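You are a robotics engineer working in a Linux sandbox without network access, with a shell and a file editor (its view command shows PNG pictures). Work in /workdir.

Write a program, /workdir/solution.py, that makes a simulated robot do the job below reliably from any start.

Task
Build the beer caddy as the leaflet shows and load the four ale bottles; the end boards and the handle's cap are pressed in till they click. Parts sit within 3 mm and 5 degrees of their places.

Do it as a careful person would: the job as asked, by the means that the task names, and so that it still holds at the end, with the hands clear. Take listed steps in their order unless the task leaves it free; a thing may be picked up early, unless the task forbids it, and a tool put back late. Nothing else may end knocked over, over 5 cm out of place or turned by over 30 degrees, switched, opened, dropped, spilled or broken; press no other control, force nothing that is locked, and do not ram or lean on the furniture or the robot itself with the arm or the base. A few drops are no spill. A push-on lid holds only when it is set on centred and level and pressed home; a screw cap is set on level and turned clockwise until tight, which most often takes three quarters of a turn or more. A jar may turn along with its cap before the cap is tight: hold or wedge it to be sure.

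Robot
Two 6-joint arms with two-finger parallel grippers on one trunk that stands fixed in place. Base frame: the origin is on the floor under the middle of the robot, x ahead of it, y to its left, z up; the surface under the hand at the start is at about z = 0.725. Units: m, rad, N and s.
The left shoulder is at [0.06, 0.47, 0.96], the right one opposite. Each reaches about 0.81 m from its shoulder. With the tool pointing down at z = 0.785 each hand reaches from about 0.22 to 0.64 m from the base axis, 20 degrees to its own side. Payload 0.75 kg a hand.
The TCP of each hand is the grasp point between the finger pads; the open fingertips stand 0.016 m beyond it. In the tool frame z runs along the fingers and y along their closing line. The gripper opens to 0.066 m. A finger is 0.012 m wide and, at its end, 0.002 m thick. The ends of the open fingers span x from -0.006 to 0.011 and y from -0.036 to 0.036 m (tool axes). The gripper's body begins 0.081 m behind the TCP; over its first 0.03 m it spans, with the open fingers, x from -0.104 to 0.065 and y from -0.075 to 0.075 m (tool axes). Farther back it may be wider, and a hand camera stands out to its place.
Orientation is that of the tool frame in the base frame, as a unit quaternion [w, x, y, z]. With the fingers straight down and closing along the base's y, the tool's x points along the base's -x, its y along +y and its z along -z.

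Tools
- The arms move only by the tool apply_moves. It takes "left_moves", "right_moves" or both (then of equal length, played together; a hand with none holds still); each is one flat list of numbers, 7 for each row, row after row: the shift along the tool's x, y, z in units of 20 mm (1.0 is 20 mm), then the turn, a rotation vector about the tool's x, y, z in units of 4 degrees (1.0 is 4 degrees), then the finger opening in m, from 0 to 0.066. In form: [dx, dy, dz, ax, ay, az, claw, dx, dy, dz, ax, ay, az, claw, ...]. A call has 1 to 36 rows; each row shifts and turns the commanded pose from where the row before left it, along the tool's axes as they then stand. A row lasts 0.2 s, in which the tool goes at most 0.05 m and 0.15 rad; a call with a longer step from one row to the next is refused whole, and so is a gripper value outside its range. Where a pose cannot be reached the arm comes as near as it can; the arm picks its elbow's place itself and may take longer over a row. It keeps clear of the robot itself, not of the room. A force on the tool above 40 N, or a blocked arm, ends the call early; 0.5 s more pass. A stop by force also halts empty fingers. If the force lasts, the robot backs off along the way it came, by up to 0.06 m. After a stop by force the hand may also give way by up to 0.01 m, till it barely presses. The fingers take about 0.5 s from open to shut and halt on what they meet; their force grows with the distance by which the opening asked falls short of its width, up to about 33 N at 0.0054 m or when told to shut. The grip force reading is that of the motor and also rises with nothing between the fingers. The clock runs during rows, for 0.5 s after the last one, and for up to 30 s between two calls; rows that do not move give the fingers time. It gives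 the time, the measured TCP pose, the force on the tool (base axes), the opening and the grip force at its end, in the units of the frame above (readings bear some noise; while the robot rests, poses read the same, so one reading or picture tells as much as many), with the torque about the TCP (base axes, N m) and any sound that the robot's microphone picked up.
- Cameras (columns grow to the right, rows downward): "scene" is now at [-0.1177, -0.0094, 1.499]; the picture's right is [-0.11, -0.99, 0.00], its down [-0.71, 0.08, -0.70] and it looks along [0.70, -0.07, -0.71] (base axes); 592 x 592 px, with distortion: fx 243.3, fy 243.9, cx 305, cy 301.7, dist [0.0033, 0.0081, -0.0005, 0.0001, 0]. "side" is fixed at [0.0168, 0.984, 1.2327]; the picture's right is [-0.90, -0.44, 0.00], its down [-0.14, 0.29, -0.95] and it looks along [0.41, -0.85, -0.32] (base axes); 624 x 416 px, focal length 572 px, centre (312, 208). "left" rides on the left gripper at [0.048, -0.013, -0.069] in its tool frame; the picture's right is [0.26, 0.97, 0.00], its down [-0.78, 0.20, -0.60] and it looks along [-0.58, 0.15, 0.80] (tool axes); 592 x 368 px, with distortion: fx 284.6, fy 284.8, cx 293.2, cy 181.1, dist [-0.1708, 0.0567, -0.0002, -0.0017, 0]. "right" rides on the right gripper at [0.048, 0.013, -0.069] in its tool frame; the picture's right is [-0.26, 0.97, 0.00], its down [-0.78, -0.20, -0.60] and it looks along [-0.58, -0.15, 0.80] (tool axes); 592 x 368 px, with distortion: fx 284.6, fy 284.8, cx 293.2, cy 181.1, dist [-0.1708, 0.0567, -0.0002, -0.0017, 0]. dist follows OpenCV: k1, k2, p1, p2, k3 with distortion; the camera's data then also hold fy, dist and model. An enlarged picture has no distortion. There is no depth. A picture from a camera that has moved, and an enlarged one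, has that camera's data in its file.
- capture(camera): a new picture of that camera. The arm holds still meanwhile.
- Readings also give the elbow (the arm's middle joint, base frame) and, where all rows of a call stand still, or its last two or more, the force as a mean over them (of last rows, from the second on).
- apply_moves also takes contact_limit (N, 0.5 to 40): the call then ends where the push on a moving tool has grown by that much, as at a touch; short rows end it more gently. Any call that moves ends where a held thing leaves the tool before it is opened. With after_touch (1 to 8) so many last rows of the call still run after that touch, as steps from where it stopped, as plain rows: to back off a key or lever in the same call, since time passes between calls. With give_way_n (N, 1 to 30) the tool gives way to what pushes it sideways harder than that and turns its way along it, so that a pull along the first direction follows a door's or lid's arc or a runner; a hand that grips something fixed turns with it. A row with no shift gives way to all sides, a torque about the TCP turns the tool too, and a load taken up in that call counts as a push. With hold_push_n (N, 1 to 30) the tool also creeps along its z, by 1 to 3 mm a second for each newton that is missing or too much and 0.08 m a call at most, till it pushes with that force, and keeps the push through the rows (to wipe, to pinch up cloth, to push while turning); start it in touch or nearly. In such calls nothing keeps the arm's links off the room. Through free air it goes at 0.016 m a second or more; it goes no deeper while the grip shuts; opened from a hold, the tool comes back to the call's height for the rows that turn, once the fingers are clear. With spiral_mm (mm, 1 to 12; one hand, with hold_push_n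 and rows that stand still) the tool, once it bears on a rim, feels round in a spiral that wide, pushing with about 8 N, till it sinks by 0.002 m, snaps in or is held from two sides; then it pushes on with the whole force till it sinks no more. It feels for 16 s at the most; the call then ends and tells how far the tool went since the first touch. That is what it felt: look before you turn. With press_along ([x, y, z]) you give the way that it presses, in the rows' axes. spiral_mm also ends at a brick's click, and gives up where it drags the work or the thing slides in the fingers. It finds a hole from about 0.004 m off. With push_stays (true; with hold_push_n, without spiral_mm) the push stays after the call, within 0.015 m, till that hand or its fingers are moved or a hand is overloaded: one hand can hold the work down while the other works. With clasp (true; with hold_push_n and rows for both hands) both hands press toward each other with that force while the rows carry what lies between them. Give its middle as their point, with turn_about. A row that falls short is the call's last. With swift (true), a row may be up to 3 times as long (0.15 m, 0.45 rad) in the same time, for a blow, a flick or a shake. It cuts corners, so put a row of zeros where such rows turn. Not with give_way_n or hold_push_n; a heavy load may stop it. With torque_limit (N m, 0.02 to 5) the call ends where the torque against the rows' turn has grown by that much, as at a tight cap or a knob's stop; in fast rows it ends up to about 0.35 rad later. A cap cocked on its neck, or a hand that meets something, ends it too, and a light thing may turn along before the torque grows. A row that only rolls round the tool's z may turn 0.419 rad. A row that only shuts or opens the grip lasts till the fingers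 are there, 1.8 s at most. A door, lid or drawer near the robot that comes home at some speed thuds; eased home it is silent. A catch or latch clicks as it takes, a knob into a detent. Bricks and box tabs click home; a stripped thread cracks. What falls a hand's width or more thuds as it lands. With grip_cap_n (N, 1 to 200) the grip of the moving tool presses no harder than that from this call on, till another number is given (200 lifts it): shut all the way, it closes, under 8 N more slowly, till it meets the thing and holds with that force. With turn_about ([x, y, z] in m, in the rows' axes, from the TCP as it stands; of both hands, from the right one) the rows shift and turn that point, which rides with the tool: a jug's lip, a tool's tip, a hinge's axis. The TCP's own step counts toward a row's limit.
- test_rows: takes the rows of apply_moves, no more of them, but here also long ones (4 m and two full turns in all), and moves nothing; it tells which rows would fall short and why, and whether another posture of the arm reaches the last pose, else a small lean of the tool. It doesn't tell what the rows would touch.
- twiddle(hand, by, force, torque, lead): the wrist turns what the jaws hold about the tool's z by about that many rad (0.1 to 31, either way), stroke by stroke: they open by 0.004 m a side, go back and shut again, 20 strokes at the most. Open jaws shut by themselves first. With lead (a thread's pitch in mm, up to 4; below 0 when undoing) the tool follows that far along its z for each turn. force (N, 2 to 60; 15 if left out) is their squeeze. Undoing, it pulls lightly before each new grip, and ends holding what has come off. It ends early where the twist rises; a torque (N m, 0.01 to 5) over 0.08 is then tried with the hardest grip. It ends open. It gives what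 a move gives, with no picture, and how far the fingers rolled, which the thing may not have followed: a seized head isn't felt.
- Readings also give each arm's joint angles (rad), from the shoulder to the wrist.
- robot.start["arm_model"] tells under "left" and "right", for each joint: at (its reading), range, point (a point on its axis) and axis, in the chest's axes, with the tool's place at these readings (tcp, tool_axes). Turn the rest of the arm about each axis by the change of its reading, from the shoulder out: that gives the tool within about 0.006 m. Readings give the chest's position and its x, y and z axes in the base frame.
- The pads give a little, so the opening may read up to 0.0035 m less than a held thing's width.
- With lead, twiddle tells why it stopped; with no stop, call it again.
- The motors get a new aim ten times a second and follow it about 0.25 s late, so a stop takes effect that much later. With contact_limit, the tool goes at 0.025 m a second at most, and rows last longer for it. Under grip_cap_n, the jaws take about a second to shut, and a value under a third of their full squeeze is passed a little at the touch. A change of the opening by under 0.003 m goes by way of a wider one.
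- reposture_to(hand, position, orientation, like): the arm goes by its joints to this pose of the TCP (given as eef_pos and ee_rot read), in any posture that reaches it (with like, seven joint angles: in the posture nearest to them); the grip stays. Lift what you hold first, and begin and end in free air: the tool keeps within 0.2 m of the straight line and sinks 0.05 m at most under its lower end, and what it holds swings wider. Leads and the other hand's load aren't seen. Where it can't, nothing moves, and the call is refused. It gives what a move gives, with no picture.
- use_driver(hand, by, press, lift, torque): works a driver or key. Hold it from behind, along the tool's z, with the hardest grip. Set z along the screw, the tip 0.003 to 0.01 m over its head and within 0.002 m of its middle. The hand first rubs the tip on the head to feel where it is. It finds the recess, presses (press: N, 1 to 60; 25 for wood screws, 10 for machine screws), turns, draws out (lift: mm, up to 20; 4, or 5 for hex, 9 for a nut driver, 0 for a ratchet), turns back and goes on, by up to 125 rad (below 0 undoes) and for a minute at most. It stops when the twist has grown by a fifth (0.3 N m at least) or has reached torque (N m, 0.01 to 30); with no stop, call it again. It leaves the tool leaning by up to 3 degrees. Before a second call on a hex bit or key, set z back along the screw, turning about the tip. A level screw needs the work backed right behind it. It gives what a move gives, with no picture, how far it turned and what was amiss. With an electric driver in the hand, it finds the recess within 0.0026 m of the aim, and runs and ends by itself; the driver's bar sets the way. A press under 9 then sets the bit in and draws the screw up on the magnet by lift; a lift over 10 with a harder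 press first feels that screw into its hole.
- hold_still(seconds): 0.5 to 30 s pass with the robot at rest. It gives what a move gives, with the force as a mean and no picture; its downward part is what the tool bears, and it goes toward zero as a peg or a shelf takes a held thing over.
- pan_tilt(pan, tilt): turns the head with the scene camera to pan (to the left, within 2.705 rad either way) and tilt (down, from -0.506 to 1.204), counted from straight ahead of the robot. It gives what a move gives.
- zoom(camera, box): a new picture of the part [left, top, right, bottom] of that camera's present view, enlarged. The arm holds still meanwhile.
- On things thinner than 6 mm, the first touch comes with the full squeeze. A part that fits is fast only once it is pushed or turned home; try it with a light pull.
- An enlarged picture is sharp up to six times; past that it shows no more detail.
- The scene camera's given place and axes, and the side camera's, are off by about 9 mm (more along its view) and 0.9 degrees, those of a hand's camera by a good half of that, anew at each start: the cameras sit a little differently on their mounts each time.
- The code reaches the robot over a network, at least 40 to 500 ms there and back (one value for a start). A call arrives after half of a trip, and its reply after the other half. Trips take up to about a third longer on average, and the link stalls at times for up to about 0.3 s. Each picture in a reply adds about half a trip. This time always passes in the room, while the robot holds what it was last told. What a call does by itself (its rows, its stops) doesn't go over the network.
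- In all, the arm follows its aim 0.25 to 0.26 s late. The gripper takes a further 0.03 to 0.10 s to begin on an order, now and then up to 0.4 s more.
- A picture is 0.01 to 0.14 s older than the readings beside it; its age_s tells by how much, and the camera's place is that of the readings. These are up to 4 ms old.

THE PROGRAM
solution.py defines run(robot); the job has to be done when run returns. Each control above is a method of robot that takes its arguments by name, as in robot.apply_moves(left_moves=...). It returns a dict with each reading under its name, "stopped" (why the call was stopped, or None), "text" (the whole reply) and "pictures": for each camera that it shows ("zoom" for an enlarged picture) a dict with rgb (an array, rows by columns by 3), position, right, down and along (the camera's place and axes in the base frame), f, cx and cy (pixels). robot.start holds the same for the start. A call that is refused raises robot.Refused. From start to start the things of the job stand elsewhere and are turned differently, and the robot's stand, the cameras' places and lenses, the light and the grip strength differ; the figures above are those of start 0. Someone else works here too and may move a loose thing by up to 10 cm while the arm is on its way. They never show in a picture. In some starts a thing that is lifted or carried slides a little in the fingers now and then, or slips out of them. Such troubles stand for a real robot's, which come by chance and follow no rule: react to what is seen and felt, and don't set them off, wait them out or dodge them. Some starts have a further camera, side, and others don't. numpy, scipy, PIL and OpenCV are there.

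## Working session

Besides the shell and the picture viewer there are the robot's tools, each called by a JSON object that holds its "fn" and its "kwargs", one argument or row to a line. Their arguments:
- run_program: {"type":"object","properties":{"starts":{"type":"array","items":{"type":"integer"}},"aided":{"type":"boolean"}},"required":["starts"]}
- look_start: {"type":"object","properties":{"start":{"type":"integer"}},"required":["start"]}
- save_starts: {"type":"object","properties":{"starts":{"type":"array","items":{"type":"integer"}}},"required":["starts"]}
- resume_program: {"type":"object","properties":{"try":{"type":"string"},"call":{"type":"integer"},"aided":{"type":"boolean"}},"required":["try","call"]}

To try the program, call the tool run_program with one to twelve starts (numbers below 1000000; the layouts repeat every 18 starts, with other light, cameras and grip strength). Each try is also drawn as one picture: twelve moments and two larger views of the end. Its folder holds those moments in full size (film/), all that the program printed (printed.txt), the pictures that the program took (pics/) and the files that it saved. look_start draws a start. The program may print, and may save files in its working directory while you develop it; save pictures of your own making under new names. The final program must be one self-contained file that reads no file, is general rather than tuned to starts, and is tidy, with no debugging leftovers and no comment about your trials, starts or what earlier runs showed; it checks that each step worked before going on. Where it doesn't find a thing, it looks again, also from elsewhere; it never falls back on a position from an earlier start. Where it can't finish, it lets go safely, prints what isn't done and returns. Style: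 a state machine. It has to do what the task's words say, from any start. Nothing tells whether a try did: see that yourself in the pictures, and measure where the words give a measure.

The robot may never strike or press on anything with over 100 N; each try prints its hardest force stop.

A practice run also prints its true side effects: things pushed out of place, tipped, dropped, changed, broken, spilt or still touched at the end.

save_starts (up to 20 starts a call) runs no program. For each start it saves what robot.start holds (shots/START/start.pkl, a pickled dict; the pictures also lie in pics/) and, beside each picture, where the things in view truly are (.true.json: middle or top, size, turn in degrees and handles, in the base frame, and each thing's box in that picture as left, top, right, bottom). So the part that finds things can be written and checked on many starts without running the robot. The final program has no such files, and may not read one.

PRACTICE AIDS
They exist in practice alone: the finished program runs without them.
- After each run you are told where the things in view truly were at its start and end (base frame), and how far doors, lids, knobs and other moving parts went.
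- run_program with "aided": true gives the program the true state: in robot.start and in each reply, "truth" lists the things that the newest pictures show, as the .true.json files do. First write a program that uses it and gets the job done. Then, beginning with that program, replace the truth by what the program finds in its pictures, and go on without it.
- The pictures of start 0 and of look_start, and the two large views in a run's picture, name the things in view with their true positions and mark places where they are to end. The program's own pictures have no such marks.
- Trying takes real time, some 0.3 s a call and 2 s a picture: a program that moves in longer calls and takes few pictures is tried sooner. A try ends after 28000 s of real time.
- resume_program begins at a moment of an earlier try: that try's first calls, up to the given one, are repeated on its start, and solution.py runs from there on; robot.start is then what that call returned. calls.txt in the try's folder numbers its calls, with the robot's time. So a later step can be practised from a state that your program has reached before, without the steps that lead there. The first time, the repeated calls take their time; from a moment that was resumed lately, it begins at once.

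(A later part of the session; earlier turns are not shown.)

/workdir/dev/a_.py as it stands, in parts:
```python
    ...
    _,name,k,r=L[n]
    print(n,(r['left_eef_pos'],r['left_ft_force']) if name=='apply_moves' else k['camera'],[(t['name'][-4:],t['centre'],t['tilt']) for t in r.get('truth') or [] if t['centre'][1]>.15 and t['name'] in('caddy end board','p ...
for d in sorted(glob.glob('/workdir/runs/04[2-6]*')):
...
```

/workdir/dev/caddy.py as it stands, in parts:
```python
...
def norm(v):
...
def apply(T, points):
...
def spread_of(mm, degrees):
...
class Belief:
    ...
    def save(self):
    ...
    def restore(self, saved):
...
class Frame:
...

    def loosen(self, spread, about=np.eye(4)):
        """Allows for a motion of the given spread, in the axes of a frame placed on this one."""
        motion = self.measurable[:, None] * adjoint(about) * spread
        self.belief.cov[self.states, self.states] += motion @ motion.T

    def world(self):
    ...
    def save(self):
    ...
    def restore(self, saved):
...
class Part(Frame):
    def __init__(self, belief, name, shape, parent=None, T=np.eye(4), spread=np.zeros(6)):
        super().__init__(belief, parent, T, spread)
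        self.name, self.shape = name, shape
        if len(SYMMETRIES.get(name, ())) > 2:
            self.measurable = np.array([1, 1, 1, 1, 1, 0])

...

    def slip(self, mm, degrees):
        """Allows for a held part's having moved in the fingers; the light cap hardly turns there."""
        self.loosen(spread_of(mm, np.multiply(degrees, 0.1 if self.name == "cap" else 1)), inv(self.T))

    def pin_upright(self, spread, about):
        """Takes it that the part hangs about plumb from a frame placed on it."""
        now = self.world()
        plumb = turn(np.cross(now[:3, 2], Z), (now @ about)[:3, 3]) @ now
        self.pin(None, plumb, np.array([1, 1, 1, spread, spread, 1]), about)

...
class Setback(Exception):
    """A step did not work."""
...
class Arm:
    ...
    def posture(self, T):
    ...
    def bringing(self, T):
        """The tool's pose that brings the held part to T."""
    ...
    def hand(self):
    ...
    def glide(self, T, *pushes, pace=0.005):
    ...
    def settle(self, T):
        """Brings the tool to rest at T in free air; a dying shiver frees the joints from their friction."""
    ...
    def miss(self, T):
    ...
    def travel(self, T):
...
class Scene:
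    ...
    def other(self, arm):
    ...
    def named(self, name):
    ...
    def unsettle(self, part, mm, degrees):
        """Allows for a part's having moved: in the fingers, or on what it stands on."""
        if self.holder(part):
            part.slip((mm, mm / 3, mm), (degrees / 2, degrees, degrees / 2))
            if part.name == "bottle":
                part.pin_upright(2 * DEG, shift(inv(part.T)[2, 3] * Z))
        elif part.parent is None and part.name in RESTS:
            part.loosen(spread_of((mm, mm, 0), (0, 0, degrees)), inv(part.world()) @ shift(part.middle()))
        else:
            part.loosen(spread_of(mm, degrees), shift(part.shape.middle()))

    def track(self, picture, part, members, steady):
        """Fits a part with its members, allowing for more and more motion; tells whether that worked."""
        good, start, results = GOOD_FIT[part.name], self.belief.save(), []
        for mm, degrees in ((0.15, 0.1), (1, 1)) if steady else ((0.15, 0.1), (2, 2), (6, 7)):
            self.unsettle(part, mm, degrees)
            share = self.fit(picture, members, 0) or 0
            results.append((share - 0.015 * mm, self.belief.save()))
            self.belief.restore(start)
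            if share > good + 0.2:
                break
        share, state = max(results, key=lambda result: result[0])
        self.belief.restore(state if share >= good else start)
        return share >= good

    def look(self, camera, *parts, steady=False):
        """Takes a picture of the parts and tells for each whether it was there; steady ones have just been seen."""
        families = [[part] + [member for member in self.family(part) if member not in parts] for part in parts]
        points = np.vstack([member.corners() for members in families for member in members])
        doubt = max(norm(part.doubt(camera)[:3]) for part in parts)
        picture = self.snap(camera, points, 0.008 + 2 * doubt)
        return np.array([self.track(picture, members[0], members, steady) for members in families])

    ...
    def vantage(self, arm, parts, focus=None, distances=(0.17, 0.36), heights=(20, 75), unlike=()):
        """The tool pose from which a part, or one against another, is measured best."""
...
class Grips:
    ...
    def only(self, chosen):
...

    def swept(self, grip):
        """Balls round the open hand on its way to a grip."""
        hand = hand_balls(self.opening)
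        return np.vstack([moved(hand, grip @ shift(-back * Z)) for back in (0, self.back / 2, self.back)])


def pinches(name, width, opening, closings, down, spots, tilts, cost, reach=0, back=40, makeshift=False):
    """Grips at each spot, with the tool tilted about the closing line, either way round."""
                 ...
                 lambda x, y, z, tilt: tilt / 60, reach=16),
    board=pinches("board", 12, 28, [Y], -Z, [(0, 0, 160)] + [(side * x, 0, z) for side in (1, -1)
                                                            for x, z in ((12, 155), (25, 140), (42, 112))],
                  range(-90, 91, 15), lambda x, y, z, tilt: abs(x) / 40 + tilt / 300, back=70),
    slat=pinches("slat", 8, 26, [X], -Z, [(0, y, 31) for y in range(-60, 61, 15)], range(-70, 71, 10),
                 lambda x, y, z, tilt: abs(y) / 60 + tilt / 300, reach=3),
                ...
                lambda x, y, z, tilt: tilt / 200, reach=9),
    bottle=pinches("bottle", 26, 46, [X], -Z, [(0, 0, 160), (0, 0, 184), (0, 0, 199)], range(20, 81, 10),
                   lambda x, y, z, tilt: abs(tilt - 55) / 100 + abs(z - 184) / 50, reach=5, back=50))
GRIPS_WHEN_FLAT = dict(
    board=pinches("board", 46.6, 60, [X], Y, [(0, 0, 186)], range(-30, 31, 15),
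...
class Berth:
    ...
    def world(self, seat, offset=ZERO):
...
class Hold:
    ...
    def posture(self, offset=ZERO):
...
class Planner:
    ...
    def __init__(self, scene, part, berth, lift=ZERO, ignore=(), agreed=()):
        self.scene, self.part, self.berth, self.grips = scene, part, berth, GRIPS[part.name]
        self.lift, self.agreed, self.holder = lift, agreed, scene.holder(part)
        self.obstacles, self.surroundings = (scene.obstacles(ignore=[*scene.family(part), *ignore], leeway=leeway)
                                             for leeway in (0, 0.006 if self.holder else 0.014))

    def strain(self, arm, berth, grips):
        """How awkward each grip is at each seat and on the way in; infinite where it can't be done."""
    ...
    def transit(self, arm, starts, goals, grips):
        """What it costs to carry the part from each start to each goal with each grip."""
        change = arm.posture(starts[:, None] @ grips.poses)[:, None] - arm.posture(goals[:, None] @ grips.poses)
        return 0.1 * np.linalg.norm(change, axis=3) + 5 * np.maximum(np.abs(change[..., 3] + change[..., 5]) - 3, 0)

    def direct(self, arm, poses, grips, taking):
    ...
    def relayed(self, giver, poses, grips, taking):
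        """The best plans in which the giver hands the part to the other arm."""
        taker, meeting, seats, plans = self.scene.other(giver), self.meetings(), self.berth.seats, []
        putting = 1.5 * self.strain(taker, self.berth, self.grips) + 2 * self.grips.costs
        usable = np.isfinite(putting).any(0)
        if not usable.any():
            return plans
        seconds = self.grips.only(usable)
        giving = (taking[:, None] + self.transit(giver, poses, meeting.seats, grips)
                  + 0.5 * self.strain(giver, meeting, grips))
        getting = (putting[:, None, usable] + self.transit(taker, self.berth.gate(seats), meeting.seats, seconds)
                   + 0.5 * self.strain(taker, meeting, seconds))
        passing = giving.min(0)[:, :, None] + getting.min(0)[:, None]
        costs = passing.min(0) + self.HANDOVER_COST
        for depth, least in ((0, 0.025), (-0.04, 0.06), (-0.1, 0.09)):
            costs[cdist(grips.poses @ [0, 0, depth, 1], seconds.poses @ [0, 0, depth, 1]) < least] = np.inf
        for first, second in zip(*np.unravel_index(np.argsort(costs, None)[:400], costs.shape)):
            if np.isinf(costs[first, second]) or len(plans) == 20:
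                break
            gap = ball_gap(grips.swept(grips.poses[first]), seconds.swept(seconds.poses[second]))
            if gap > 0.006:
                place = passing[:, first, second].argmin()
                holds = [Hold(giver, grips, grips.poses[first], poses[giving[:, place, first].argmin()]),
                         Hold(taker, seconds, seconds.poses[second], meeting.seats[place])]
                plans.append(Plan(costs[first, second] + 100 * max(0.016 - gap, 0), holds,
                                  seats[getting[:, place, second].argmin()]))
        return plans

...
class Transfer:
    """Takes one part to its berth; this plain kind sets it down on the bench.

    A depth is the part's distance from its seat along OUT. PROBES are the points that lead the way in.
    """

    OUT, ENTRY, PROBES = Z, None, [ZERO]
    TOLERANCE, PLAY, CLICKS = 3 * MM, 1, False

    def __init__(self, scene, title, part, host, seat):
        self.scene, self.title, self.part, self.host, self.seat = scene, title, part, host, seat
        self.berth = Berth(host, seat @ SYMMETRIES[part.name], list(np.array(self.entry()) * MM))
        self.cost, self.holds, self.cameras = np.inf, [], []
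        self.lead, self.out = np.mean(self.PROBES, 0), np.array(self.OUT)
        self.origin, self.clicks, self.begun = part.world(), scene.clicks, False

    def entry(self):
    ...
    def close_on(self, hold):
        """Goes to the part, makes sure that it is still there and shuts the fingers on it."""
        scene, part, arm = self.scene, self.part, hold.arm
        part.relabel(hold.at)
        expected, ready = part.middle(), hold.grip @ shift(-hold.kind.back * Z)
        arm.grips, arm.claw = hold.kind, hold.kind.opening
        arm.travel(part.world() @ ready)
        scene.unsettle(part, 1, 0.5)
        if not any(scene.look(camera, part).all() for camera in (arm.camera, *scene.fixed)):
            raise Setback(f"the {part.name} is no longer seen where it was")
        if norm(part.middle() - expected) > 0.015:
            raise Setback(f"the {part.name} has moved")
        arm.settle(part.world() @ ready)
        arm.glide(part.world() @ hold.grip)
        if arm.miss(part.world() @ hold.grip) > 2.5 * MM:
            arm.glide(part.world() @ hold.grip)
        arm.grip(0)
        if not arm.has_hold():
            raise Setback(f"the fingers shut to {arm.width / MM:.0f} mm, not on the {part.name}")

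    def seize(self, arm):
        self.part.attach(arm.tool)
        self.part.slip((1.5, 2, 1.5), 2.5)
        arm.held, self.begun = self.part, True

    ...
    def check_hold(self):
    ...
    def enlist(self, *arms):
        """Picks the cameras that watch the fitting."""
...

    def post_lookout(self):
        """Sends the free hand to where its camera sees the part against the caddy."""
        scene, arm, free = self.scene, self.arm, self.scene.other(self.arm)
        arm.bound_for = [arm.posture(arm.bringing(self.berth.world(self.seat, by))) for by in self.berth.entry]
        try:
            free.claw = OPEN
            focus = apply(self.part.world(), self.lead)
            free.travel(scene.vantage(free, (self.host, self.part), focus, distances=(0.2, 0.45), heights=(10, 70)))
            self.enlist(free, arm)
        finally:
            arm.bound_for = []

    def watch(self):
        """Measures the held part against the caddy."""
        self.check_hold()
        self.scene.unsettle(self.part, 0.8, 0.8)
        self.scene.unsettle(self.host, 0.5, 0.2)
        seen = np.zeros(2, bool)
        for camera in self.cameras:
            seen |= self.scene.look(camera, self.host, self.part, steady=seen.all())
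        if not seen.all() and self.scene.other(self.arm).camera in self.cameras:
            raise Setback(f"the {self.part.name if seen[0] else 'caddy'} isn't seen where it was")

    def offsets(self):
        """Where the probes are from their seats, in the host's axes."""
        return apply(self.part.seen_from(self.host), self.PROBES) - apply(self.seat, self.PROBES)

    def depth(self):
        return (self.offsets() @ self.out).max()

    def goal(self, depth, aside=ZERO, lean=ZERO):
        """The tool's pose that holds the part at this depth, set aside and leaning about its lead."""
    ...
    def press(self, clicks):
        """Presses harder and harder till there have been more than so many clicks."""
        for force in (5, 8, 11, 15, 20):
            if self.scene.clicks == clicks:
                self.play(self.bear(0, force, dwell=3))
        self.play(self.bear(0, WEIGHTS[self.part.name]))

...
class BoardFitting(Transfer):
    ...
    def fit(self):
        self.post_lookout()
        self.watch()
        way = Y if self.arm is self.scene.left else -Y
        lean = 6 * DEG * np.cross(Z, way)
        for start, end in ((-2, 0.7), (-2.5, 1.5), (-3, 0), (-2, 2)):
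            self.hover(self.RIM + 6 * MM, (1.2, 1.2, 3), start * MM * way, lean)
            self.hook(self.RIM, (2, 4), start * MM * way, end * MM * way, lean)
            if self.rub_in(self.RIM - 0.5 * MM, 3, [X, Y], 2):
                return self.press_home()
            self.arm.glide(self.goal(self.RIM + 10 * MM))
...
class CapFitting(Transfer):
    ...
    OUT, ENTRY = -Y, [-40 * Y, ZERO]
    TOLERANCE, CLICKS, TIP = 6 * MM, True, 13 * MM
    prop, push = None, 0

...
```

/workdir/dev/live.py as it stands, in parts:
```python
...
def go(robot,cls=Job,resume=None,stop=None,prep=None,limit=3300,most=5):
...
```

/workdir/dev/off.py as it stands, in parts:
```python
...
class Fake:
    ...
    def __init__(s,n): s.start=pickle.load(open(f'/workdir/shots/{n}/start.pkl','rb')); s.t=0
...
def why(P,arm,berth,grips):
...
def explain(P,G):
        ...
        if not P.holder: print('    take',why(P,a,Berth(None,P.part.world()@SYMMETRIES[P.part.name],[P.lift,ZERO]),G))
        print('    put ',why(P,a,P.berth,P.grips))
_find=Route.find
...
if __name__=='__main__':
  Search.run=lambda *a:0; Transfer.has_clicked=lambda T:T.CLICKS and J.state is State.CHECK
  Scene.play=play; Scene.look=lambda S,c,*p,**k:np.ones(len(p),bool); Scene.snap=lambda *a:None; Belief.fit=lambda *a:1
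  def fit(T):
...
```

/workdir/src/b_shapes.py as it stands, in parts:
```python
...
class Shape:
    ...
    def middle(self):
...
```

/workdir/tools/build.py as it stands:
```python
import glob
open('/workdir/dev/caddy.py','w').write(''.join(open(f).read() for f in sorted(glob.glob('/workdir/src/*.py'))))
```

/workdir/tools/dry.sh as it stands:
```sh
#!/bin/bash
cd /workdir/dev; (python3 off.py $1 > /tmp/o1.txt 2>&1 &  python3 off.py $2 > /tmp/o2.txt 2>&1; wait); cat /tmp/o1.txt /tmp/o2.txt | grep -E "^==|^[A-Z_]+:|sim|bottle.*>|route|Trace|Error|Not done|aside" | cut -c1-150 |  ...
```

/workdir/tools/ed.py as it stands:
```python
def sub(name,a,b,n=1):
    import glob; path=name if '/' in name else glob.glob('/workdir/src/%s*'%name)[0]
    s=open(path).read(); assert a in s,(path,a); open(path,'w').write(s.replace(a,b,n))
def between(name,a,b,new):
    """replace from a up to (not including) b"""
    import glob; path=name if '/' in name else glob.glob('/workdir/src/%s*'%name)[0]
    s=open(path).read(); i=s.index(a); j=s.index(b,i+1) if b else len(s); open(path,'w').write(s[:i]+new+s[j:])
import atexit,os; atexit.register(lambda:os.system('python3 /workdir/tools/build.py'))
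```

View /tmp/m.png

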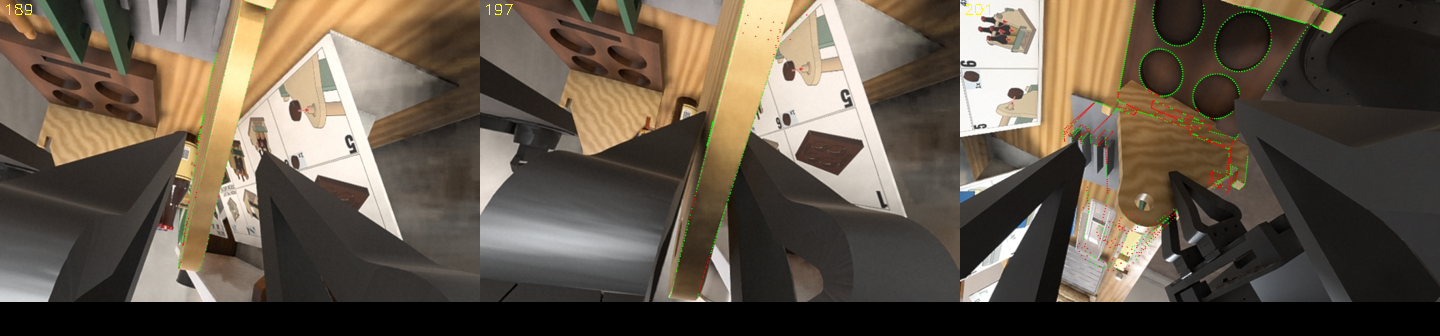

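```bash
cd /workdir/tools; cat > e.py <<'E'
from ed import *
# cap tilt, also on the handle
between('e',"    def slip(self","    def pin_upright",'''    def loosen(self, spread, about=np.eye(4)):
        """The light cap hardly tilts in the fingers or on the handle."""
        super().loosen(spread * np.repeat([1, 0.1 if self.name == "cap" and self.parent else 1], 3), about)

''')
sub('e','''        super().__init__(belief, parent, T, spread)
        self.name, self.shape = name, shape
''','''        self.name, self.shape = name, shape
        super().__init__(belief, parent, T, spread)
''')
sub('g',"            part.slip((mm, mm / 3, mm), (degrees / 2, degrees, degrees / 2))\n","""            rocking = min(degrees / 2, 3.5)
            part.loosen(spread_of((mm, min(mm / 3, 2), mm), (rocking, degrees, rocking)), inv(part.T))
""")
sub('j',"self.part.slip((1.5, 2, 1.5), 2.5)","self.part.loosen(spread_of((1.5, 2, 1.5), 2.5), inv(self.part.T))")
# tracking
between('g',"    def track(self","    def look(self",'''    def motions(self, camera, part):
        """How far a part may have moved since it was last seen, in mm and degrees; the likeliest first."""
        holder, motions = self.holder(part), [(0.15, 0.1), (2, 2), (6, 7)]
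        if holder and camera is self.other(holder).camera:
            return motions + [(90 * np.ptp(part.shape.corners, axis=0).max(), 20)]
        return motions[:2] if part.parent in self.named("rack") else motions

    def track(self, picture, part, members, steady):
        """Fits a part with its members, allowing for more and more motion; tells whether that worked."""
        good, start, best, state = GOOD_FIT[part.name], self.belief.save(), 0, None
        for mm, degrees in ((0.15, 0.1), (1, 1)) if steady else self.motions(picture.camera, part):
            if best < good + (0.19 if degrees < 10 else 0.07):
                self.unsettle(part, mm, degrees)
                share = (self.fit(picture, members, 0) or 0) - min(0.015 * mm, 0.11)
                if share > best:
                    best, state = share, self.belief.save()
                self.belief.restore(start)
        self.belief.restore(state if best >= good else start)
        return best >= good

''')
between('j',"        arm.travel(part.world() @ ready)\n","        arm.glide(part.world() @ hold.grip)\n        if",'''        arm.travel(part.world() @ ready)
        for _ in range(3):
            arm.settle(part.world() @ ready)
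            scene.unsettle(part, 1, 0.5)
            if not any(scene.look(camera, part).all() for camera in (arm.camera, *scene.fixed)):
                raise Setback(f"the {part.name} is no longer seen where it was")
            if norm(part.middle() - expected) > 0.015:
                raise Setback(f"the {part.name} has moved")
            if arm.miss(part.world() @ ready) < 3 * MM:
                break
''')
between('j',"    def post_lookout(self):","    def offsets(self):",'''    def post_lookout(self):
        """Sends the free hand to where its camera sees the part against the caddy."""
        scene, arm, free, tried = self.scene, self.arm, self.scene.other(self.arm), []
        arm.bound_for = [arm.posture(arm.bringing(self.berth.world(self.seat, by))) for by in self.berth.entry]
        parts, focus, free.claw = (self.host, self.part), apply(self.part.world(), self.lead), OPEN
        try:
            for _ in range(2):
                free.travel(scene.vantage(free, parts, focus, distances=(0.2, 0.45), heights=(10, 70), unlike=tried))
                self.enlist(free, arm)
                if self.watch():
                    return
                tried.append(free.q)
        finally:
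            arm.bound_for = []
        raise Setback(f"the {self.part.name} isn't seen in the {arm.side} hand")

    def watch(self):
        """Measures the held part against the caddy; tells whether it was seen from outside the hand."""
        self.check_hold()
        self.scene.unsettle(self.part, 0.8, 0.8)
        self.scene.unsettle(self.host, 0.5, 0.2)
        seen, witnessed = np.zeros(2, bool), False
        for camera in self.cameras:
            shown = self.scene.look(camera, self.host, self.part, steady=seen.all() and witnessed)
            seen |= shown
            witnessed |= shown[1] and camera is not self.arm.camera
        if not seen.all() and self.scene.other(self.arm).camera in self.cameras:
            raise Setback(f"the {self.part.name if seen[0] else 'caddy'} isn't seen where it was")
        return witnessed

''')
sub('j',"        self.post_lookout()\n        self.watch()\n","        self.post_lookout()\n",9)
sub('j',"            self.post_lookout()\n            self.watch()\n","            self.post_lookout()\n")
# forces
sub('j',"    TOLERANCE, PLAY, CLICKS = 3 * MM, 1, False\n","    TOLERANCE, PLAY, CLICKS, FORCES = 3 * MM, 1, False, (5, 8, 11, 15, 20)\n")
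sub('j',"for force in (5, 8, 11, 15, 20):","for force in self.FORCES:")
sub('j',"    TOLERANCE, CLICKS, TIP = 6 * MM, True, 13 * MM\n","    TOLERANCE, CLICKS, FORCES, TIP = 6 * MM, True, (5, 8, 10.5, 13), 13 * MM\n")
# grips
between('i','    board=pinches("board", 12','    slat=pinches("slat", 8','''    board=pinches("board", 12, 28, [Y], -Z,
                  [(0, 0, 160), (0, 0, 135), (0, 0, 118), (15, 0, 120), (-15, 0, 120), (35, 0, 115), (-35, 0, 115)],
                  range(-90, 91, 15), lambda x, y, z, tilt: (x / 18) ** 2 + tilt / 300, back=80),
''')
between('i','    bottle=pinches("bottle", 26','GRIPS_WHEN_FLAT','''    bottle=pinches("bottle", 26, 46, [X], -Z, [(0, 0, z) for z in (163, 184, 192, 199)], range(20, 81, 10),
                   lambda x, y, z, tilt: abs(tilt - 55) / 100 + ((z - 184) / 14) ** 2, reach=5, back=50))
''')
sub('i','''    def swept(self, grip):''','''    def spun(self, spins):
        poses = (spins[:, None] @ self.poses).reshape(-1, 4, 4)
        return dataclasses.replace(self, poses=poses, costs=np.tile(self.costs, len(spins)))

    def swept(self, grip):''')
sub('i','''        putting = 1.5 * self.strain(taker, self.berth, self.grips) + 2 * self.grips.costs
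''','''        seconds = GRIPS[self.part.name].spun(SYMMETRIES[self.part.name][::6])
        putting = 1.5 * self.strain(taker, self.berth, seconds) + 2 * seconds.costs
''')
sub('i',"seconds = self.grips.only(usable)","seconds = seconds.only(usable)")
sub('i',"self.scene, self.part, self.berth, self.grips = scene, part, berth, GRIPS[part.name]","self.scene, self.part, self.berth = scene, part, berth")
sub('i',"        return 0.1 * np.linalg.norm(change, axis=3) + 5 * np.maximum(np.abs(change[..., 3] + change[..., 5]) - 3, 0)\n","""        rolls = np.abs([change[..., 3], change[..., 3] + change[..., 5]])
        return 0.1 * np.linalg.norm(change, axis=3) + 5 * np.maximum(rolls.max(0) - 3, 0)
""")
sub('/workdir/dev/off.py',"why(P,a,P.berth,P.grips)","why(P,a,P.berth,GRIPS[P.part.name])")
E
PYTHONPATH=. python3 e.py; cd ..; sed -i 's/^  Search.run=lambda \*a:0;/  Job.doubtful_joints=lambda J:[]; Search.run=lambda *a:0;/' dev/off.py;  time tools/dry.sh "0 1 2 3 4 5 6 7 8" "9 10 11 12 13 14 15 16 17"; cat /tmp/o1.txt /tmp/o2.txt | grep "end board" | sed 's/ z\[[^]]*\]//g; s/  */ /g; s/the //; s/ end board//; s/ cpu.*//' | paste - - - - ;  cat /tmp/o1.txt /tmp/o2.txt | grep "the.*bottle" | grep -o " [12][0-9][0-9]\]" | sort | uniq -c | tr '\n' ' '
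```

```text
== layout 0 [0. 0.] | route 52 2.0s left [0.16 0.83 1.12 1.12 1.24 1.32] [0.75 0.73 1.18 1.12 1.24 1.35] [0.6 0.21 0.91] [ 0.35 -0.04 0.94] [9. 9.] | route 153 0.0s right [ 1.32 0.55 1.37 -1.02 1.01 -2.64] [ 0.9 0. 2.25 -1.09 0.77 -2.75] [0.34 0.03 0.96] [ 0.38 -0.26 0.93] [9. 9.] | sim 882 cpu 19 11 |
== layout 1 [-0.05 -0.05] | aside cap[ 0.29 -0.22] cost 3.8 cpu 2 | aside bottle[ 0.55 -0.16] cost 0.5 cpu 1 | sim 925 cpu 18 11 |
== layout 2 [0. 0.] | aside bottle[ 0.59 -0.22] cost 1.3 cpu 2 | sim 902 cpu 16 11 |
== layout 3 [-0.05 0.05] | aside bottle[ 0.55 -0.16] cost 0.7 cpu 2 | sim 893 cpu 14 11 |
== layout 4 [-0.1 0.15] | aside bottle[ 0.49 -0.09] cost 0.8 cpu 2 | aside cap[ 0.24 -0.1 ] cost 3.5 cpu 1 | aside bottle[ 0.49 -0.01] cost 2.4 cpu 2 | sim 951 cpu 22 11 |
== layout 5 [-0.05 0.05] | aside bottle[ 0.55 -0.26] cost 0.5 cpu 2 | aside bottle[ 0.46 -0.29] cost 0.4 cpu 1 | sim 914 cpu 15 11 |
== layout 6 [-0.05 0. ] | aside bottle[ 0.55 -0.29] cost 0.5 cpu 3 | aside bottle[ 0.55 -0.19] cost 0.5 cpu 1 | sim 889 cpu 17 11 |
== layout 7 [0. 0.] | route 46 2.1s left [0.15 0.83 1.1 1.12 1.25 1.33] [0.7 0.69 1.37 1.1 1.34 1.14] [0.6 0.22 0.91] [0.33 0.01 0.91] [7.48 9. ] | aside bottle[ 0.59 -0.11] cost 1.9 cpu 1 | sim 915 cpu 20 11 |
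== layout 8 [-0.05 -0.05] | aside bottle[ 0.55 -0.39] cost 0.5 cpu 2 | aside bottle[ 0.55 -0.19] cost 0.5 cpu 2 | sim 1007 cpu 22 11 |
== layout 9 [-0.05 0.1 ] | aside bottle[ 0.46 -0.19] cost 0.4 cpu 1 | sim 838 cpu 19 11 |
== layout 10 [-0.05 0.05] | aside bottle[ 0.55 -0.24] cost 0.5 cpu 2 | aside bottle[ 0.55 -0.14] cost 0.7 cpu 0 | sim 888 cpu 14 11 |
== layout 11 [0. 0.1] | aside bottle[ 0.35 -0.15] cost 0.4 cpu 2 | aside bottle[ 0.48 -0.19] cost 0.4 cpu 1 | the back left bottle > cost 7.6 handed cpu 6 | sim 920 cpu 20 11 |
== layout 12 [-0.05 0. ] | aside bottle[ 0.47 -0.32] cost 0.4 cpu 2 | aside bottle[ 0.55 -0.12] cost 0.8 cpu 1 | sim 912 cpu 17 11 |
== layout 13 [ 0. -0.05] | aside cap[ 0.34 -0.26] cost 3.6 cpu 2 | sim 904 cpu 18 11 |
== layout 14 [ 0.05 -0.05] | aside cap[ 0.39 -0.27] cost 3.8 cpu 2 | aside bottle[ 0.65 -0.17] cost 3.6 cpu 4 | sim 975 cpu 23 11 |
== layout 15 [0. 0.1] | aside bottle[ 0.59 -0.15] cost 1.5 cpu 2 | aside bottle[ 0.52 -0.16] cost 0.7 cpu 0 | aside cap[ 0.34 -0.15] cost 3.6 cpu 1 | the back left bottle > cost 7.7 handed cpu 6 | sim 979 cpu 19 11 |
== layout 16 [0. 0.15] | aside bottle[ 0.56 -0.15] > cost 6.9 handed cpu 8 | aside cap[ 0.34 -0.05] cost 3.9 cpu 1 | aside bottle[ 0.46 -0.16] cost 0.4 cpu 2 | the back right bottle > cost 8.0 handed cpu 6 | the front left bottle > cost 7.2 handed cpu 6 | sim 1110 cpu 32 11 |
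== layout 17 [-0.1 0. ] | aside cap[ 0.24 -0.22] cost 3.5 cpu 2 | route None 2.3s left| route 66 1.7s left [0.22 0.54 1.66 1.21 1.16 1.06] [0.97 0.3 1.65 1.19 0.93 1.46] [0.48 0.2 0.91] [ 0.23 -0.04 1.02] [9. 9.] | aside bottle[ 0.42 -0.28] cost 0.5 cpu 1 | sim 903 cpu 21 11 |
 right l[ 16 0 118] > r[ 3 0 161] cost 4.5 handed	 left l[ -2 0 120] cost 1.5	 right l[ 16 0 118] > r[ 3 0 161] cost 4.6 handed	 left l[ 2 0 120] cost 1.1
 right l[ 16 0 118] > r[ 3 0 161] cost 4.5 handed	 left l[ 2 0 120] cost 1.1	 right l[ 2 0 162] cost 2.6	 left l[ 35 0 118] > r[ 2 0 162] cost 9.0 handed
 right l[ 2 0 161] cost 1.6	 left l[ 2 0 120] cost 1.1	 right l[ 2 0 162] cost 2.8	 left l[ 2 0 120] cost 1.1
 right l[ -1 0 162] cost 4.1	 left l[ 2 0 120] cost 1.1	 right l[-16 0 118] > r[ -3 0 161] cost 4.5 handed	 left l[ 2 0 120] cost 1.8
 right l[-16 0 118] > r[ -3 0 161] cost 4.7 handed	 left l[ 2 0 120] cost 1.8	 right l[ -2 0 161] cost 1.8	 left l[ 2 0 120] cost 1.2
 right l[ 2 0 162] cost 2.7	 left l[ 2 0 120] cost 1.1	 right l[ 2 0 162] cost 2.5	 left l[ 2 0 120] cost 1.2
 right l[-16 0 118] > r[ -3 0 161] cost 4.5 handed	 left l[ 2 0 120] cost 1.1	 right l[-16 0 118] > r[ -3 0 161] cost 4.5 handed	 left l[ 2 0 120] cost 1.4
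 right l[ 16 0 118] > r[ 3 0 161] cost 4.9 handed	 left l[ 34 0 117] cost 8.5	 right l[ 2 0 162] cost 2.1	 left l[ -2 0 120] cost 1.2
 right l[ 3 0 161] cost 1.6	 left l[ 2 0 120] cost 1.6	 right l[-16 0 118] > r[ -3 0 161] cost 4.5 handed	 left l[ 2 0 120] cost 1.4
      4  161]       3  184]       8  185]       3  186]       2  187]       8  189]      11  190]       5  196]       9  198]       5  200]       9  201]       1  202]       1  204]       7  205] 
real	3m4.371s
user	5m41.421s
sys	0m3.392s
```

```bash
cd /workdir && cat > solution.py <<'EOF'
import sys; sys.path.insert(0,'/workdir/dev')
from live import *
def run(robot): go(robot)
EOF
python3 tools/build.py; awk 'length>120' dev/caddy.py | head; wc -l dev/caddy.py src/*; cat dev/live.py; ls /workdir; ls STOP
```

```text
  2673 dev/caddy.py
   146 src/a_math.py
   305 src/b_shapes.py
   111 src/c_picture.py
    66 src/d_linkage.py
   256 src/e_belief.py
   307 src/f_arm.py
   198 src/g_scene.py
   229 src/h_search.py
   238 src/i_plan.py
   509 src/j_skill.py
   308 src/k_job.py
  5346 total
"""runs the job with logging, saving of states, and optional truth"""
from off import *
import glob
def log_methods():
    def wrap(cls,name,after):
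        f=getattr(cls,name)
        def g(self,*a,**k):
            r=f(self,*a,**k); after(self,*a); return r
        setattr(cls,name,g)
    def w(T,*a):
        e=rotvec((T.part.seen_from(T.host)@inv(T.seat))[:3,:3])/DEG
        print('  watch',Rec.cur.n,'off',*(T.offsets()*1e3).round(1),'rot',e.round(1),'doubt',(T.part.doubt(T.host,shift(T.lead))*1e3).round(1)[:3],'caddy',(T.host.T[:2,3]*1e3).round(1),(rotvec(T.host.T[:3,:3])[2]/DEG).round(1))
    wrap(Transfer,'watch',w)
    wrap(Arm,'grip',lambda a,o:print('  grip',a.side,Rec.cur.n,o,'->',round(a.width*1e3,1)))
    wrap(Transfer,'hook',lambda T,*a:print('  hook',Rec.cur.n,a[2]*1e3,a[3]*1e3))
    wrap(Transfer,'wiggle',lambda T,*a:print('  wiggle',a[0]*1e3//.1/10,a[1],a[3]*1e3))
    def seated(T):
        m=shift(T.part.shape.middle()); print('  seated?',(twist_of(inv(T.seat@m)@T.part.seen_from(T.host)@m)/[MM,MM,MM,DEG,DEG,DEG]).round(1))
    wrap(Transfer,'is_seated',seated)
    _t=Scene.track
    def track(S,pic,part,members,st):
        b=part.seen_from(pic.camera)@shift(part.shape.middle()); SH.clear(); r=_t(S,pic,part,members,st)
        d=twist_of(inv(b)@part.seen_from(pic.camera)@shift(part.shape.middle()))
        print('      see',Rec.cur.n,pic.camera.name,part.name,'ok' if r else 'NO',' '.join(SH),'moved %.1f mm %.1f deg'%(norm(d[:3])*1e3,norm(d[3:])/DEG)); return r
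    Scene.track=track; _r=Fit.run
    def run(F):
        s=_r(F); SH.append('%.2f/%d/z%.0f'%(s or 0,len(F.outline),norm(F.moved))); return s
    Fit.run=run
SH=[]; VERBOSE[0]=False; log_methods()
def near_truth(J,part):
    c=[T for k,T in truth_objs(list(J.scene.robot.truth)+[dict(name='parts rack',centre=[9,9,9],yaw=0)]) if k==part.name]
    return c and min(c,key=lambda T:norm(T[:3,3]-part.world()[:3,3]))
_g=Search.guesses
def _guesses(Q,c,m):
    for T,s in _g(Q,c,m): Q.G.append((T[:2,3]*1e3).round().astype(int).tolist()+[int(s*100)]); yield T,s
_s=Search.spot
def _spot(Q,p):
    c=Q.views[-1]; Q.G=[]; SH.clear(); shs=[]; _l=Scene.look
    def look(*a): shs.extend(SH); return _l(*a)
    Scene.look=look; r=_s(Q,p); Scene.look=_l
    print('   spot',Rec.cur.n,c.picture.camera.name,p.name,r and (p.T[:2,3]*1e3).round(),*[str(g).replace(' ','')+s[:4] for g,s in zip(Q.G[:3],shs or SH)]); return r
Search.guesses=_guesses; Search.spot=_spot
def go(robot,cls=Job,resume=None,stop=None,prep=None,limit=3300,most=5):
    t0=time.time()
    if resume:
        Rec(robot,resume[1]); J=pickle.load(open(glob.glob('/workdir/runs/%s*/state_%d.pkl'%resume)[0],'rb'))
        for p in J.scene.parts: p.shape=SHAPES[p.name]
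        for a in J.scene.arms: a.grips=getattr(a,'grips',None) or J.transfer and GRIPS[J.transfer.part.name]
    else: J=cls(Rec(robot))
    if prep: prep(J)
    R=Rec.cur; out=R.out
    try:
        while J.state is not State.DONE:
            T=J.transfer; extra=''
            if J.state in (State.GRASP,State.HAND_OVER): extra=' > '.join('%s%s z%s'%(h.arm.side[0],(h.grip[:3,3]*1e3).round().astype(int),(h.at@h.grip)[:3,2].round(1))+str(h.posture().round(1)) for h in T.holds)
            print(J.state.name,'call',R.n,'t',round(R.t),'cpu',round(time.process_time()),T and (T.title or 'aside '+T.part.name),extra)
            pickle.dump(J,open('state_%d.pkl'%R.n,'wb'))
            if stop and stop(J) or os.path.exists('/workdir/STOP') or time.process_time()>500 or time.time()-t0>limit or J.setbacks>=most: break
            J.step()
    except Exception:
        import traceback; traceback.print_exc(file=sys.stdout); traceback.print_exc(limit=-1,file=out)
    print('END',J.state.name,'call',R.n,'t',round(R.t),'cpu',round(time.process_time()),'finished',len(J.finished)); print(J.state.name,len(J.finished),file=out)
dev
pics
runs
shots
solution.py
src
start0
toolsls: cannot access 'STOP': No such file or directory
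```

{"fn": "run_program", "kwargs": {
  "starts": [124,111,113,122],
  "aided": true
}}

```text
start 124: the program ran to its end; ended at 1718 s after 737 calls; force stops 0; side effects: none; picture: runs/047_start124/film.png
truly, at the start (base frame, m): caddy base middle [0.515, 0.115, 0.736], turned -90.0 degrees; caddy slat middle [0.446, 0.359, 0.753], turned -92.0 degrees; caddy slat middle [0.491, 0.357, 0.753], turned -92.0 degrees; caddy handle middle [0.391, 0.355, 0.751], turned -2.0 degrees; ale bottle middle [0.39, -0.179, 0.828], turned -5.0 degrees; ale bottle middle [0.506, -0.066, 0.828], turned 99.0 degrees; ale bottle middle [0.371, 0.167, 0.828], turned 176.0 degrees; ale bottle middle [0.403, -0.088, 0.828], turned 175.0 degrees; caddy end board middle [0.538, 0.356, 0.837], turned -2.0 degrees; caddy end board middle [0.588, 0.355, 0.837], turned -2.0 degrees; handle end cap middle [0.363, 0.015, 0.734], turned -145.0 degrees; parts rack middle [0.486, 0.357, 0.745], turned -92.0 degrees; whole butter stick middle [0.39, 0.55, 0.747], turned -90.0 degrees; egg middle [0.757, 0.498, 1.076], turned 17.0 degrees; side plate middle [0.765, 0.5, 1.06], turned 90.0 degrees; microwave dish middle [0.49, 0.595, 0.748], turned -90.0 degrees
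truly, at the end (base frame, m): caddy base middle [0.412, 0.107, 0.736], turned -89.0 degrees; caddy slat middle [0.491, 0.108, 0.807], turned -89.0 degrees; caddy slat middle [0.332, 0.106, 0.807], turned -89.0 degrees; caddy handle middle [0.412, 0.107, 0.918], turned -179.0 degrees; ale bottle middle [0.451, 0.143, 0.836], turned 100.0 degrees; ale bottle middle [0.37, 0.14, 0.836], turned 129.0 degrees; ale bottle middle [0.37, 0.071, 0.836], turned 72.0 degrees; ale bottle middle [0.453, 0.071, 0.836], turned 121.0 degrees; caddy end board middle [0.413, 0.025, 0.838], turned -89.0 degrees; caddy end board middle [0.411, 0.189, 0.838], turned 91.0 degrees; handle end cap middle [0.413, 0.007, 0.918], turned 1.0 degrees; mill drawer middle [0.428, -0.37, 0.746], turned -90.0 degrees; mill hopper middle [0.44, -0.275, 0.752], turned -90.0 degrees; whole butter stick middle [0.39, 0.55, 0.747], turned -90.0 degrees; parts rack middle [0.485, 0.357, 0.745], turned -92.0 degrees; mill spindle middle [0.565, -0.28, 0.791], turned -90.0 degrees
DONE 11

start 111: the program ran to its end; ended at 1813 s after 695 calls; force stops 0; side effects: none; picture: runs/047_start111/film.png
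truly, at the start (base frame, m): caddy base middle [0.448, 0.015, 0.736], turned -83.0 degrees; caddy slat middle [0.414, 0.254, 0.753], turned -90.0 degrees; caddy slat middle [0.459, 0.253, 0.753], turned -90.0 degrees; caddy handle middle [0.359, 0.249, 0.751], turned 0.0 degrees; ale bottle middle [0.431, -0.189, 0.828], turned -144.0 degrees; ale bottle middle [0.378, -0.288, 0.828], turned 157.0 degrees; ale bottle middle [0.515, -0.294, 0.828], turned 174.0 degrees; ale bottle middle [0.315, -0.153, 0.828], turned -143.0 degrees; caddy end board middle [0.506, 0.253, 0.837], turned 0.0 degrees; caddy end board middle [0.556, 0.253, 0.837], turned 0.0 degrees; handle end cap middle [0.294, -0.305, 0.734], turned -7.0 degrees; parts rack middle [0.454, 0.254, 0.745], turned -90.0 degrees; mill hopper middle [0.39, -0.375, 0.752], turned -90.0 degrees; mill spindle middle [0.515, -0.38, 0.791], turned -90.0 degrees; spindle rest middle [0.515, -0.38, 0.733], turned -90.0 degrees; mill drawer middle [0.378, -0.47, 0.746], turned -90.0 degrees
truly, at the end (base frame, m): caddy base middle [0.36, 0.006, 0.736], turned -91.0 degrees; caddy slat middle [0.439, 0.005, 0.807], turned -91.0 degrees; caddy slat middle [0.282, 0.007, 0.807], turned -91.0 degrees; caddy handle middle [0.36, 0.007, 0.918], turned -1.0 degrees; ale bottle middle [0.4, -0.029, 0.836], turned -115.0 degrees; ale bottle middle [0.401, 0.039, 0.836], turned -114.0 degrees; ale bottle middle [0.318, -0.029, 0.836], turned -142.0 degrees; ale bottle middle [0.319, 0.04, 0.836], turned -114.0 degrees; caddy end board middle [0.359, -0.076, 0.838], turned -91.0 degrees; caddy end board middle [0.361, 0.088, 0.838], turned -91.0 degrees; handle end cap middle [0.359, -0.093, 0.918], turned -1.0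 degrees; mill hopper middle [0.39, -0.375, 0.752], turned -90.0 degrees; whole butter stick middle [0.34, 0.45, 0.747], turned -90.0 degrees; mill spindle middle [0.515, -0.38, 0.791], turned -90.0 degrees; mill drawer middle [0.378, -0.47, 0.746], turned -90.0 degrees; butter board middle [0.34, 0.495, 0.728], turned -90.0 degrees
DONE 11

start 113: the program ran to its end; ended at 1399 s after 633 calls; force stops 0; side effects: none; picture: runs/047_start113/film.png
truly, at the start (base frame, m): caddy base middle [0.476, 0.016, 0.736], turned -89.0 degrees; caddy slat middle [0.373, 0.239, 0.753], turned -90.0 degrees; caddy slat middle [0.418, 0.238, 0.753], turned -90.0 degrees; caddy handle middle [0.318, 0.234, 0.751], turned -1.0 degrees; ale bottle middle [0.313, -0.098, 0.828], turned -74.0 degrees; ale bottle middle [0.301, -0.283, 0.828], turned -144.0 degrees; ale bottle middle [0.525, -0.149, 0.828], turned 37.0 degrees; ale bottle middle [0.437, -0.202, 0.828], turned 90.0 degrees; caddy end board middle [0.465, 0.238, 0.837], turned 0.0 degrees; caddy end board middle [0.515, 0.237, 0.837], turned 0.0 degrees; handle end cap middle [0.341, -0.173, 0.734], turned -24.0 degrees; parts rack middle [0.413, 0.238, 0.745], turned -90.0 degrees; mill hopper middle [0.39, -0.375, 0.752], turned -90.0 degrees; mill spindle middle [0.515, -0.38, 0.791], turned -90.0 degrees; spindle rest middle [0.515, -0.38, 0.733], turned -90.0 degrees; leaflet middle [0.669, 0.013, 0.83], turned -90.0 degrees
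truly, at the end (base frame, m): caddy base middle [0.364, 0.001, 0.736], turned -92.0 degrees; caddy slat middle [0.443, -0.001, 0.807], turned -92.0 degrees; caddy slat middle [0.285, 0.004, 0.807], turned -92.0 degrees; caddy handle middle [0.364, 0.001, 0.918], turned -2.0 degrees; ale bottle middle [0.32, -0.033, 0.836], turned -61.0 degrees; ale bottle middle [0.403, -0.037, 0.836], turned -130.0 degrees; ale bottle middle [0.323, 0.037, 0.836], turned 64.0 degrees; ale bottle middle [0.406, 0.034, 0.836], turned 133.0 degrees; caddy end board middle [0.361, -0.081, 0.838], turned 88.0 degrees; caddy end board middle [0.367, 0.083, 0.838], turned -92.0 degrees; handle end cap middle [0.36, -0.099, 0.918], turned 178.0 degrees; mill hopper middle [0.39, -0.375, 0.752], turned -90.0 degrees; whole butter stick middle [0.34, 0.45, 0.747], turned -90.0 degrees; mill drawer middle [0.378, -0.47, 0.746], turned -90.0 degrees; mill spindle middle [0.515, -0.38, 0.791], turned -90.0 degrees; butter board middle [0.34, 0.495, 0.728], turned -90.0 degrees
DONE 11

start 122: the program ran to its end; ended at 1048 s after 446 calls; force stops 0; side effects: none; picture: runs/047_start122/film.png
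truly, at the start (base frame, m): caddy base middle [0.563, -0.087, 0.736], turned -91.0 degrees; caddy slat middle [0.479, 0.146, 0.753], turned -95.0 degrees; caddy slat middle [0.523, 0.142, 0.753], turned -95.0 degrees; caddy handle middle [0.423, 0.145, 0.751], turned -5.0 degrees; ale bottle middle [0.51, -0.246, 0.828], turned 161.0 degrees; ale bottle middle [0.445, -0.347, 0.828], turned 6.0 degrees; ale bottle middle [0.607, -0.264, 0.828], turned -73.0 degrees; ale bottle middle [0.638, -0.386, 0.828], turned 7.0 degrees; caddy end board middle [0.57, 0.138, 0.837], turned -5.0 degrees; caddy end board middle [0.62, 0.134, 0.837], turned -5.0 degrees; handle end cap middle [0.424, -0.042, 0.734], turned -113.0 degrees; mill drawer middle [0.478, -0.57, 0.746], turned -90.0 degrees; parts rack middle [0.518, 0.143, 0.745], turned -95.0 degrees; salt mill base middle [0.6, -0.695, 0.766], turned -90.0 degrees; whole butter stick middle [0.44, 0.35, 0.747], turned -90.0 degrees; mill hopper middle [0.49, -0.475, 0.752], turned -90.0 degrees
truly, at the end (base frame, m): caddy base middle [0.45, -0.081, 0.736], turned -91.0 degrees; caddy slat middle [0.528, -0.082, 0.807], turned -91.0 degrees; caddy slat middle [0.37, -0.079, 0.807], turned -91.0 degrees; caddy handle middle [0.453, 0.17, 0.741], turned -3.0 degrees; ale bottle middle [0.637, -0.168, 0.828], turned 55.0 degrees; ale bottle middle [0.445, -0.347, 0.828], turned 6.0 degrees; ale bottle middle [0.607, -0.264, 0.828], turned -73.0 degrees; ale bottle middle [0.638, -0.386, 0.828], turned 7.0 degrees; caddy end board middle [0.448, -0.163, 0.838], turned -91.0 degrees; caddy end board middle [0.451, 0.001, 0.838], turned 89.0 degrees; handle end cap middle [0.386, -0.268, 0.734], turned 116.0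 degrees; whole butter stick middle [0.44, 0.35, 0.747], turned -90.0 degrees; butter board middle [0.44, 0.395, 0.728], turned -90.0 degrees; parts rack middle [0.519, 0.143, 0.745], turned -95.0 degrees; microwave dish middle [0.54, 0.395, 0.748], turned -90.0 degrees; half butter stick middle [0.44, 0.472, 0.747], turned -90.0 degrees
RECOVER 5
```

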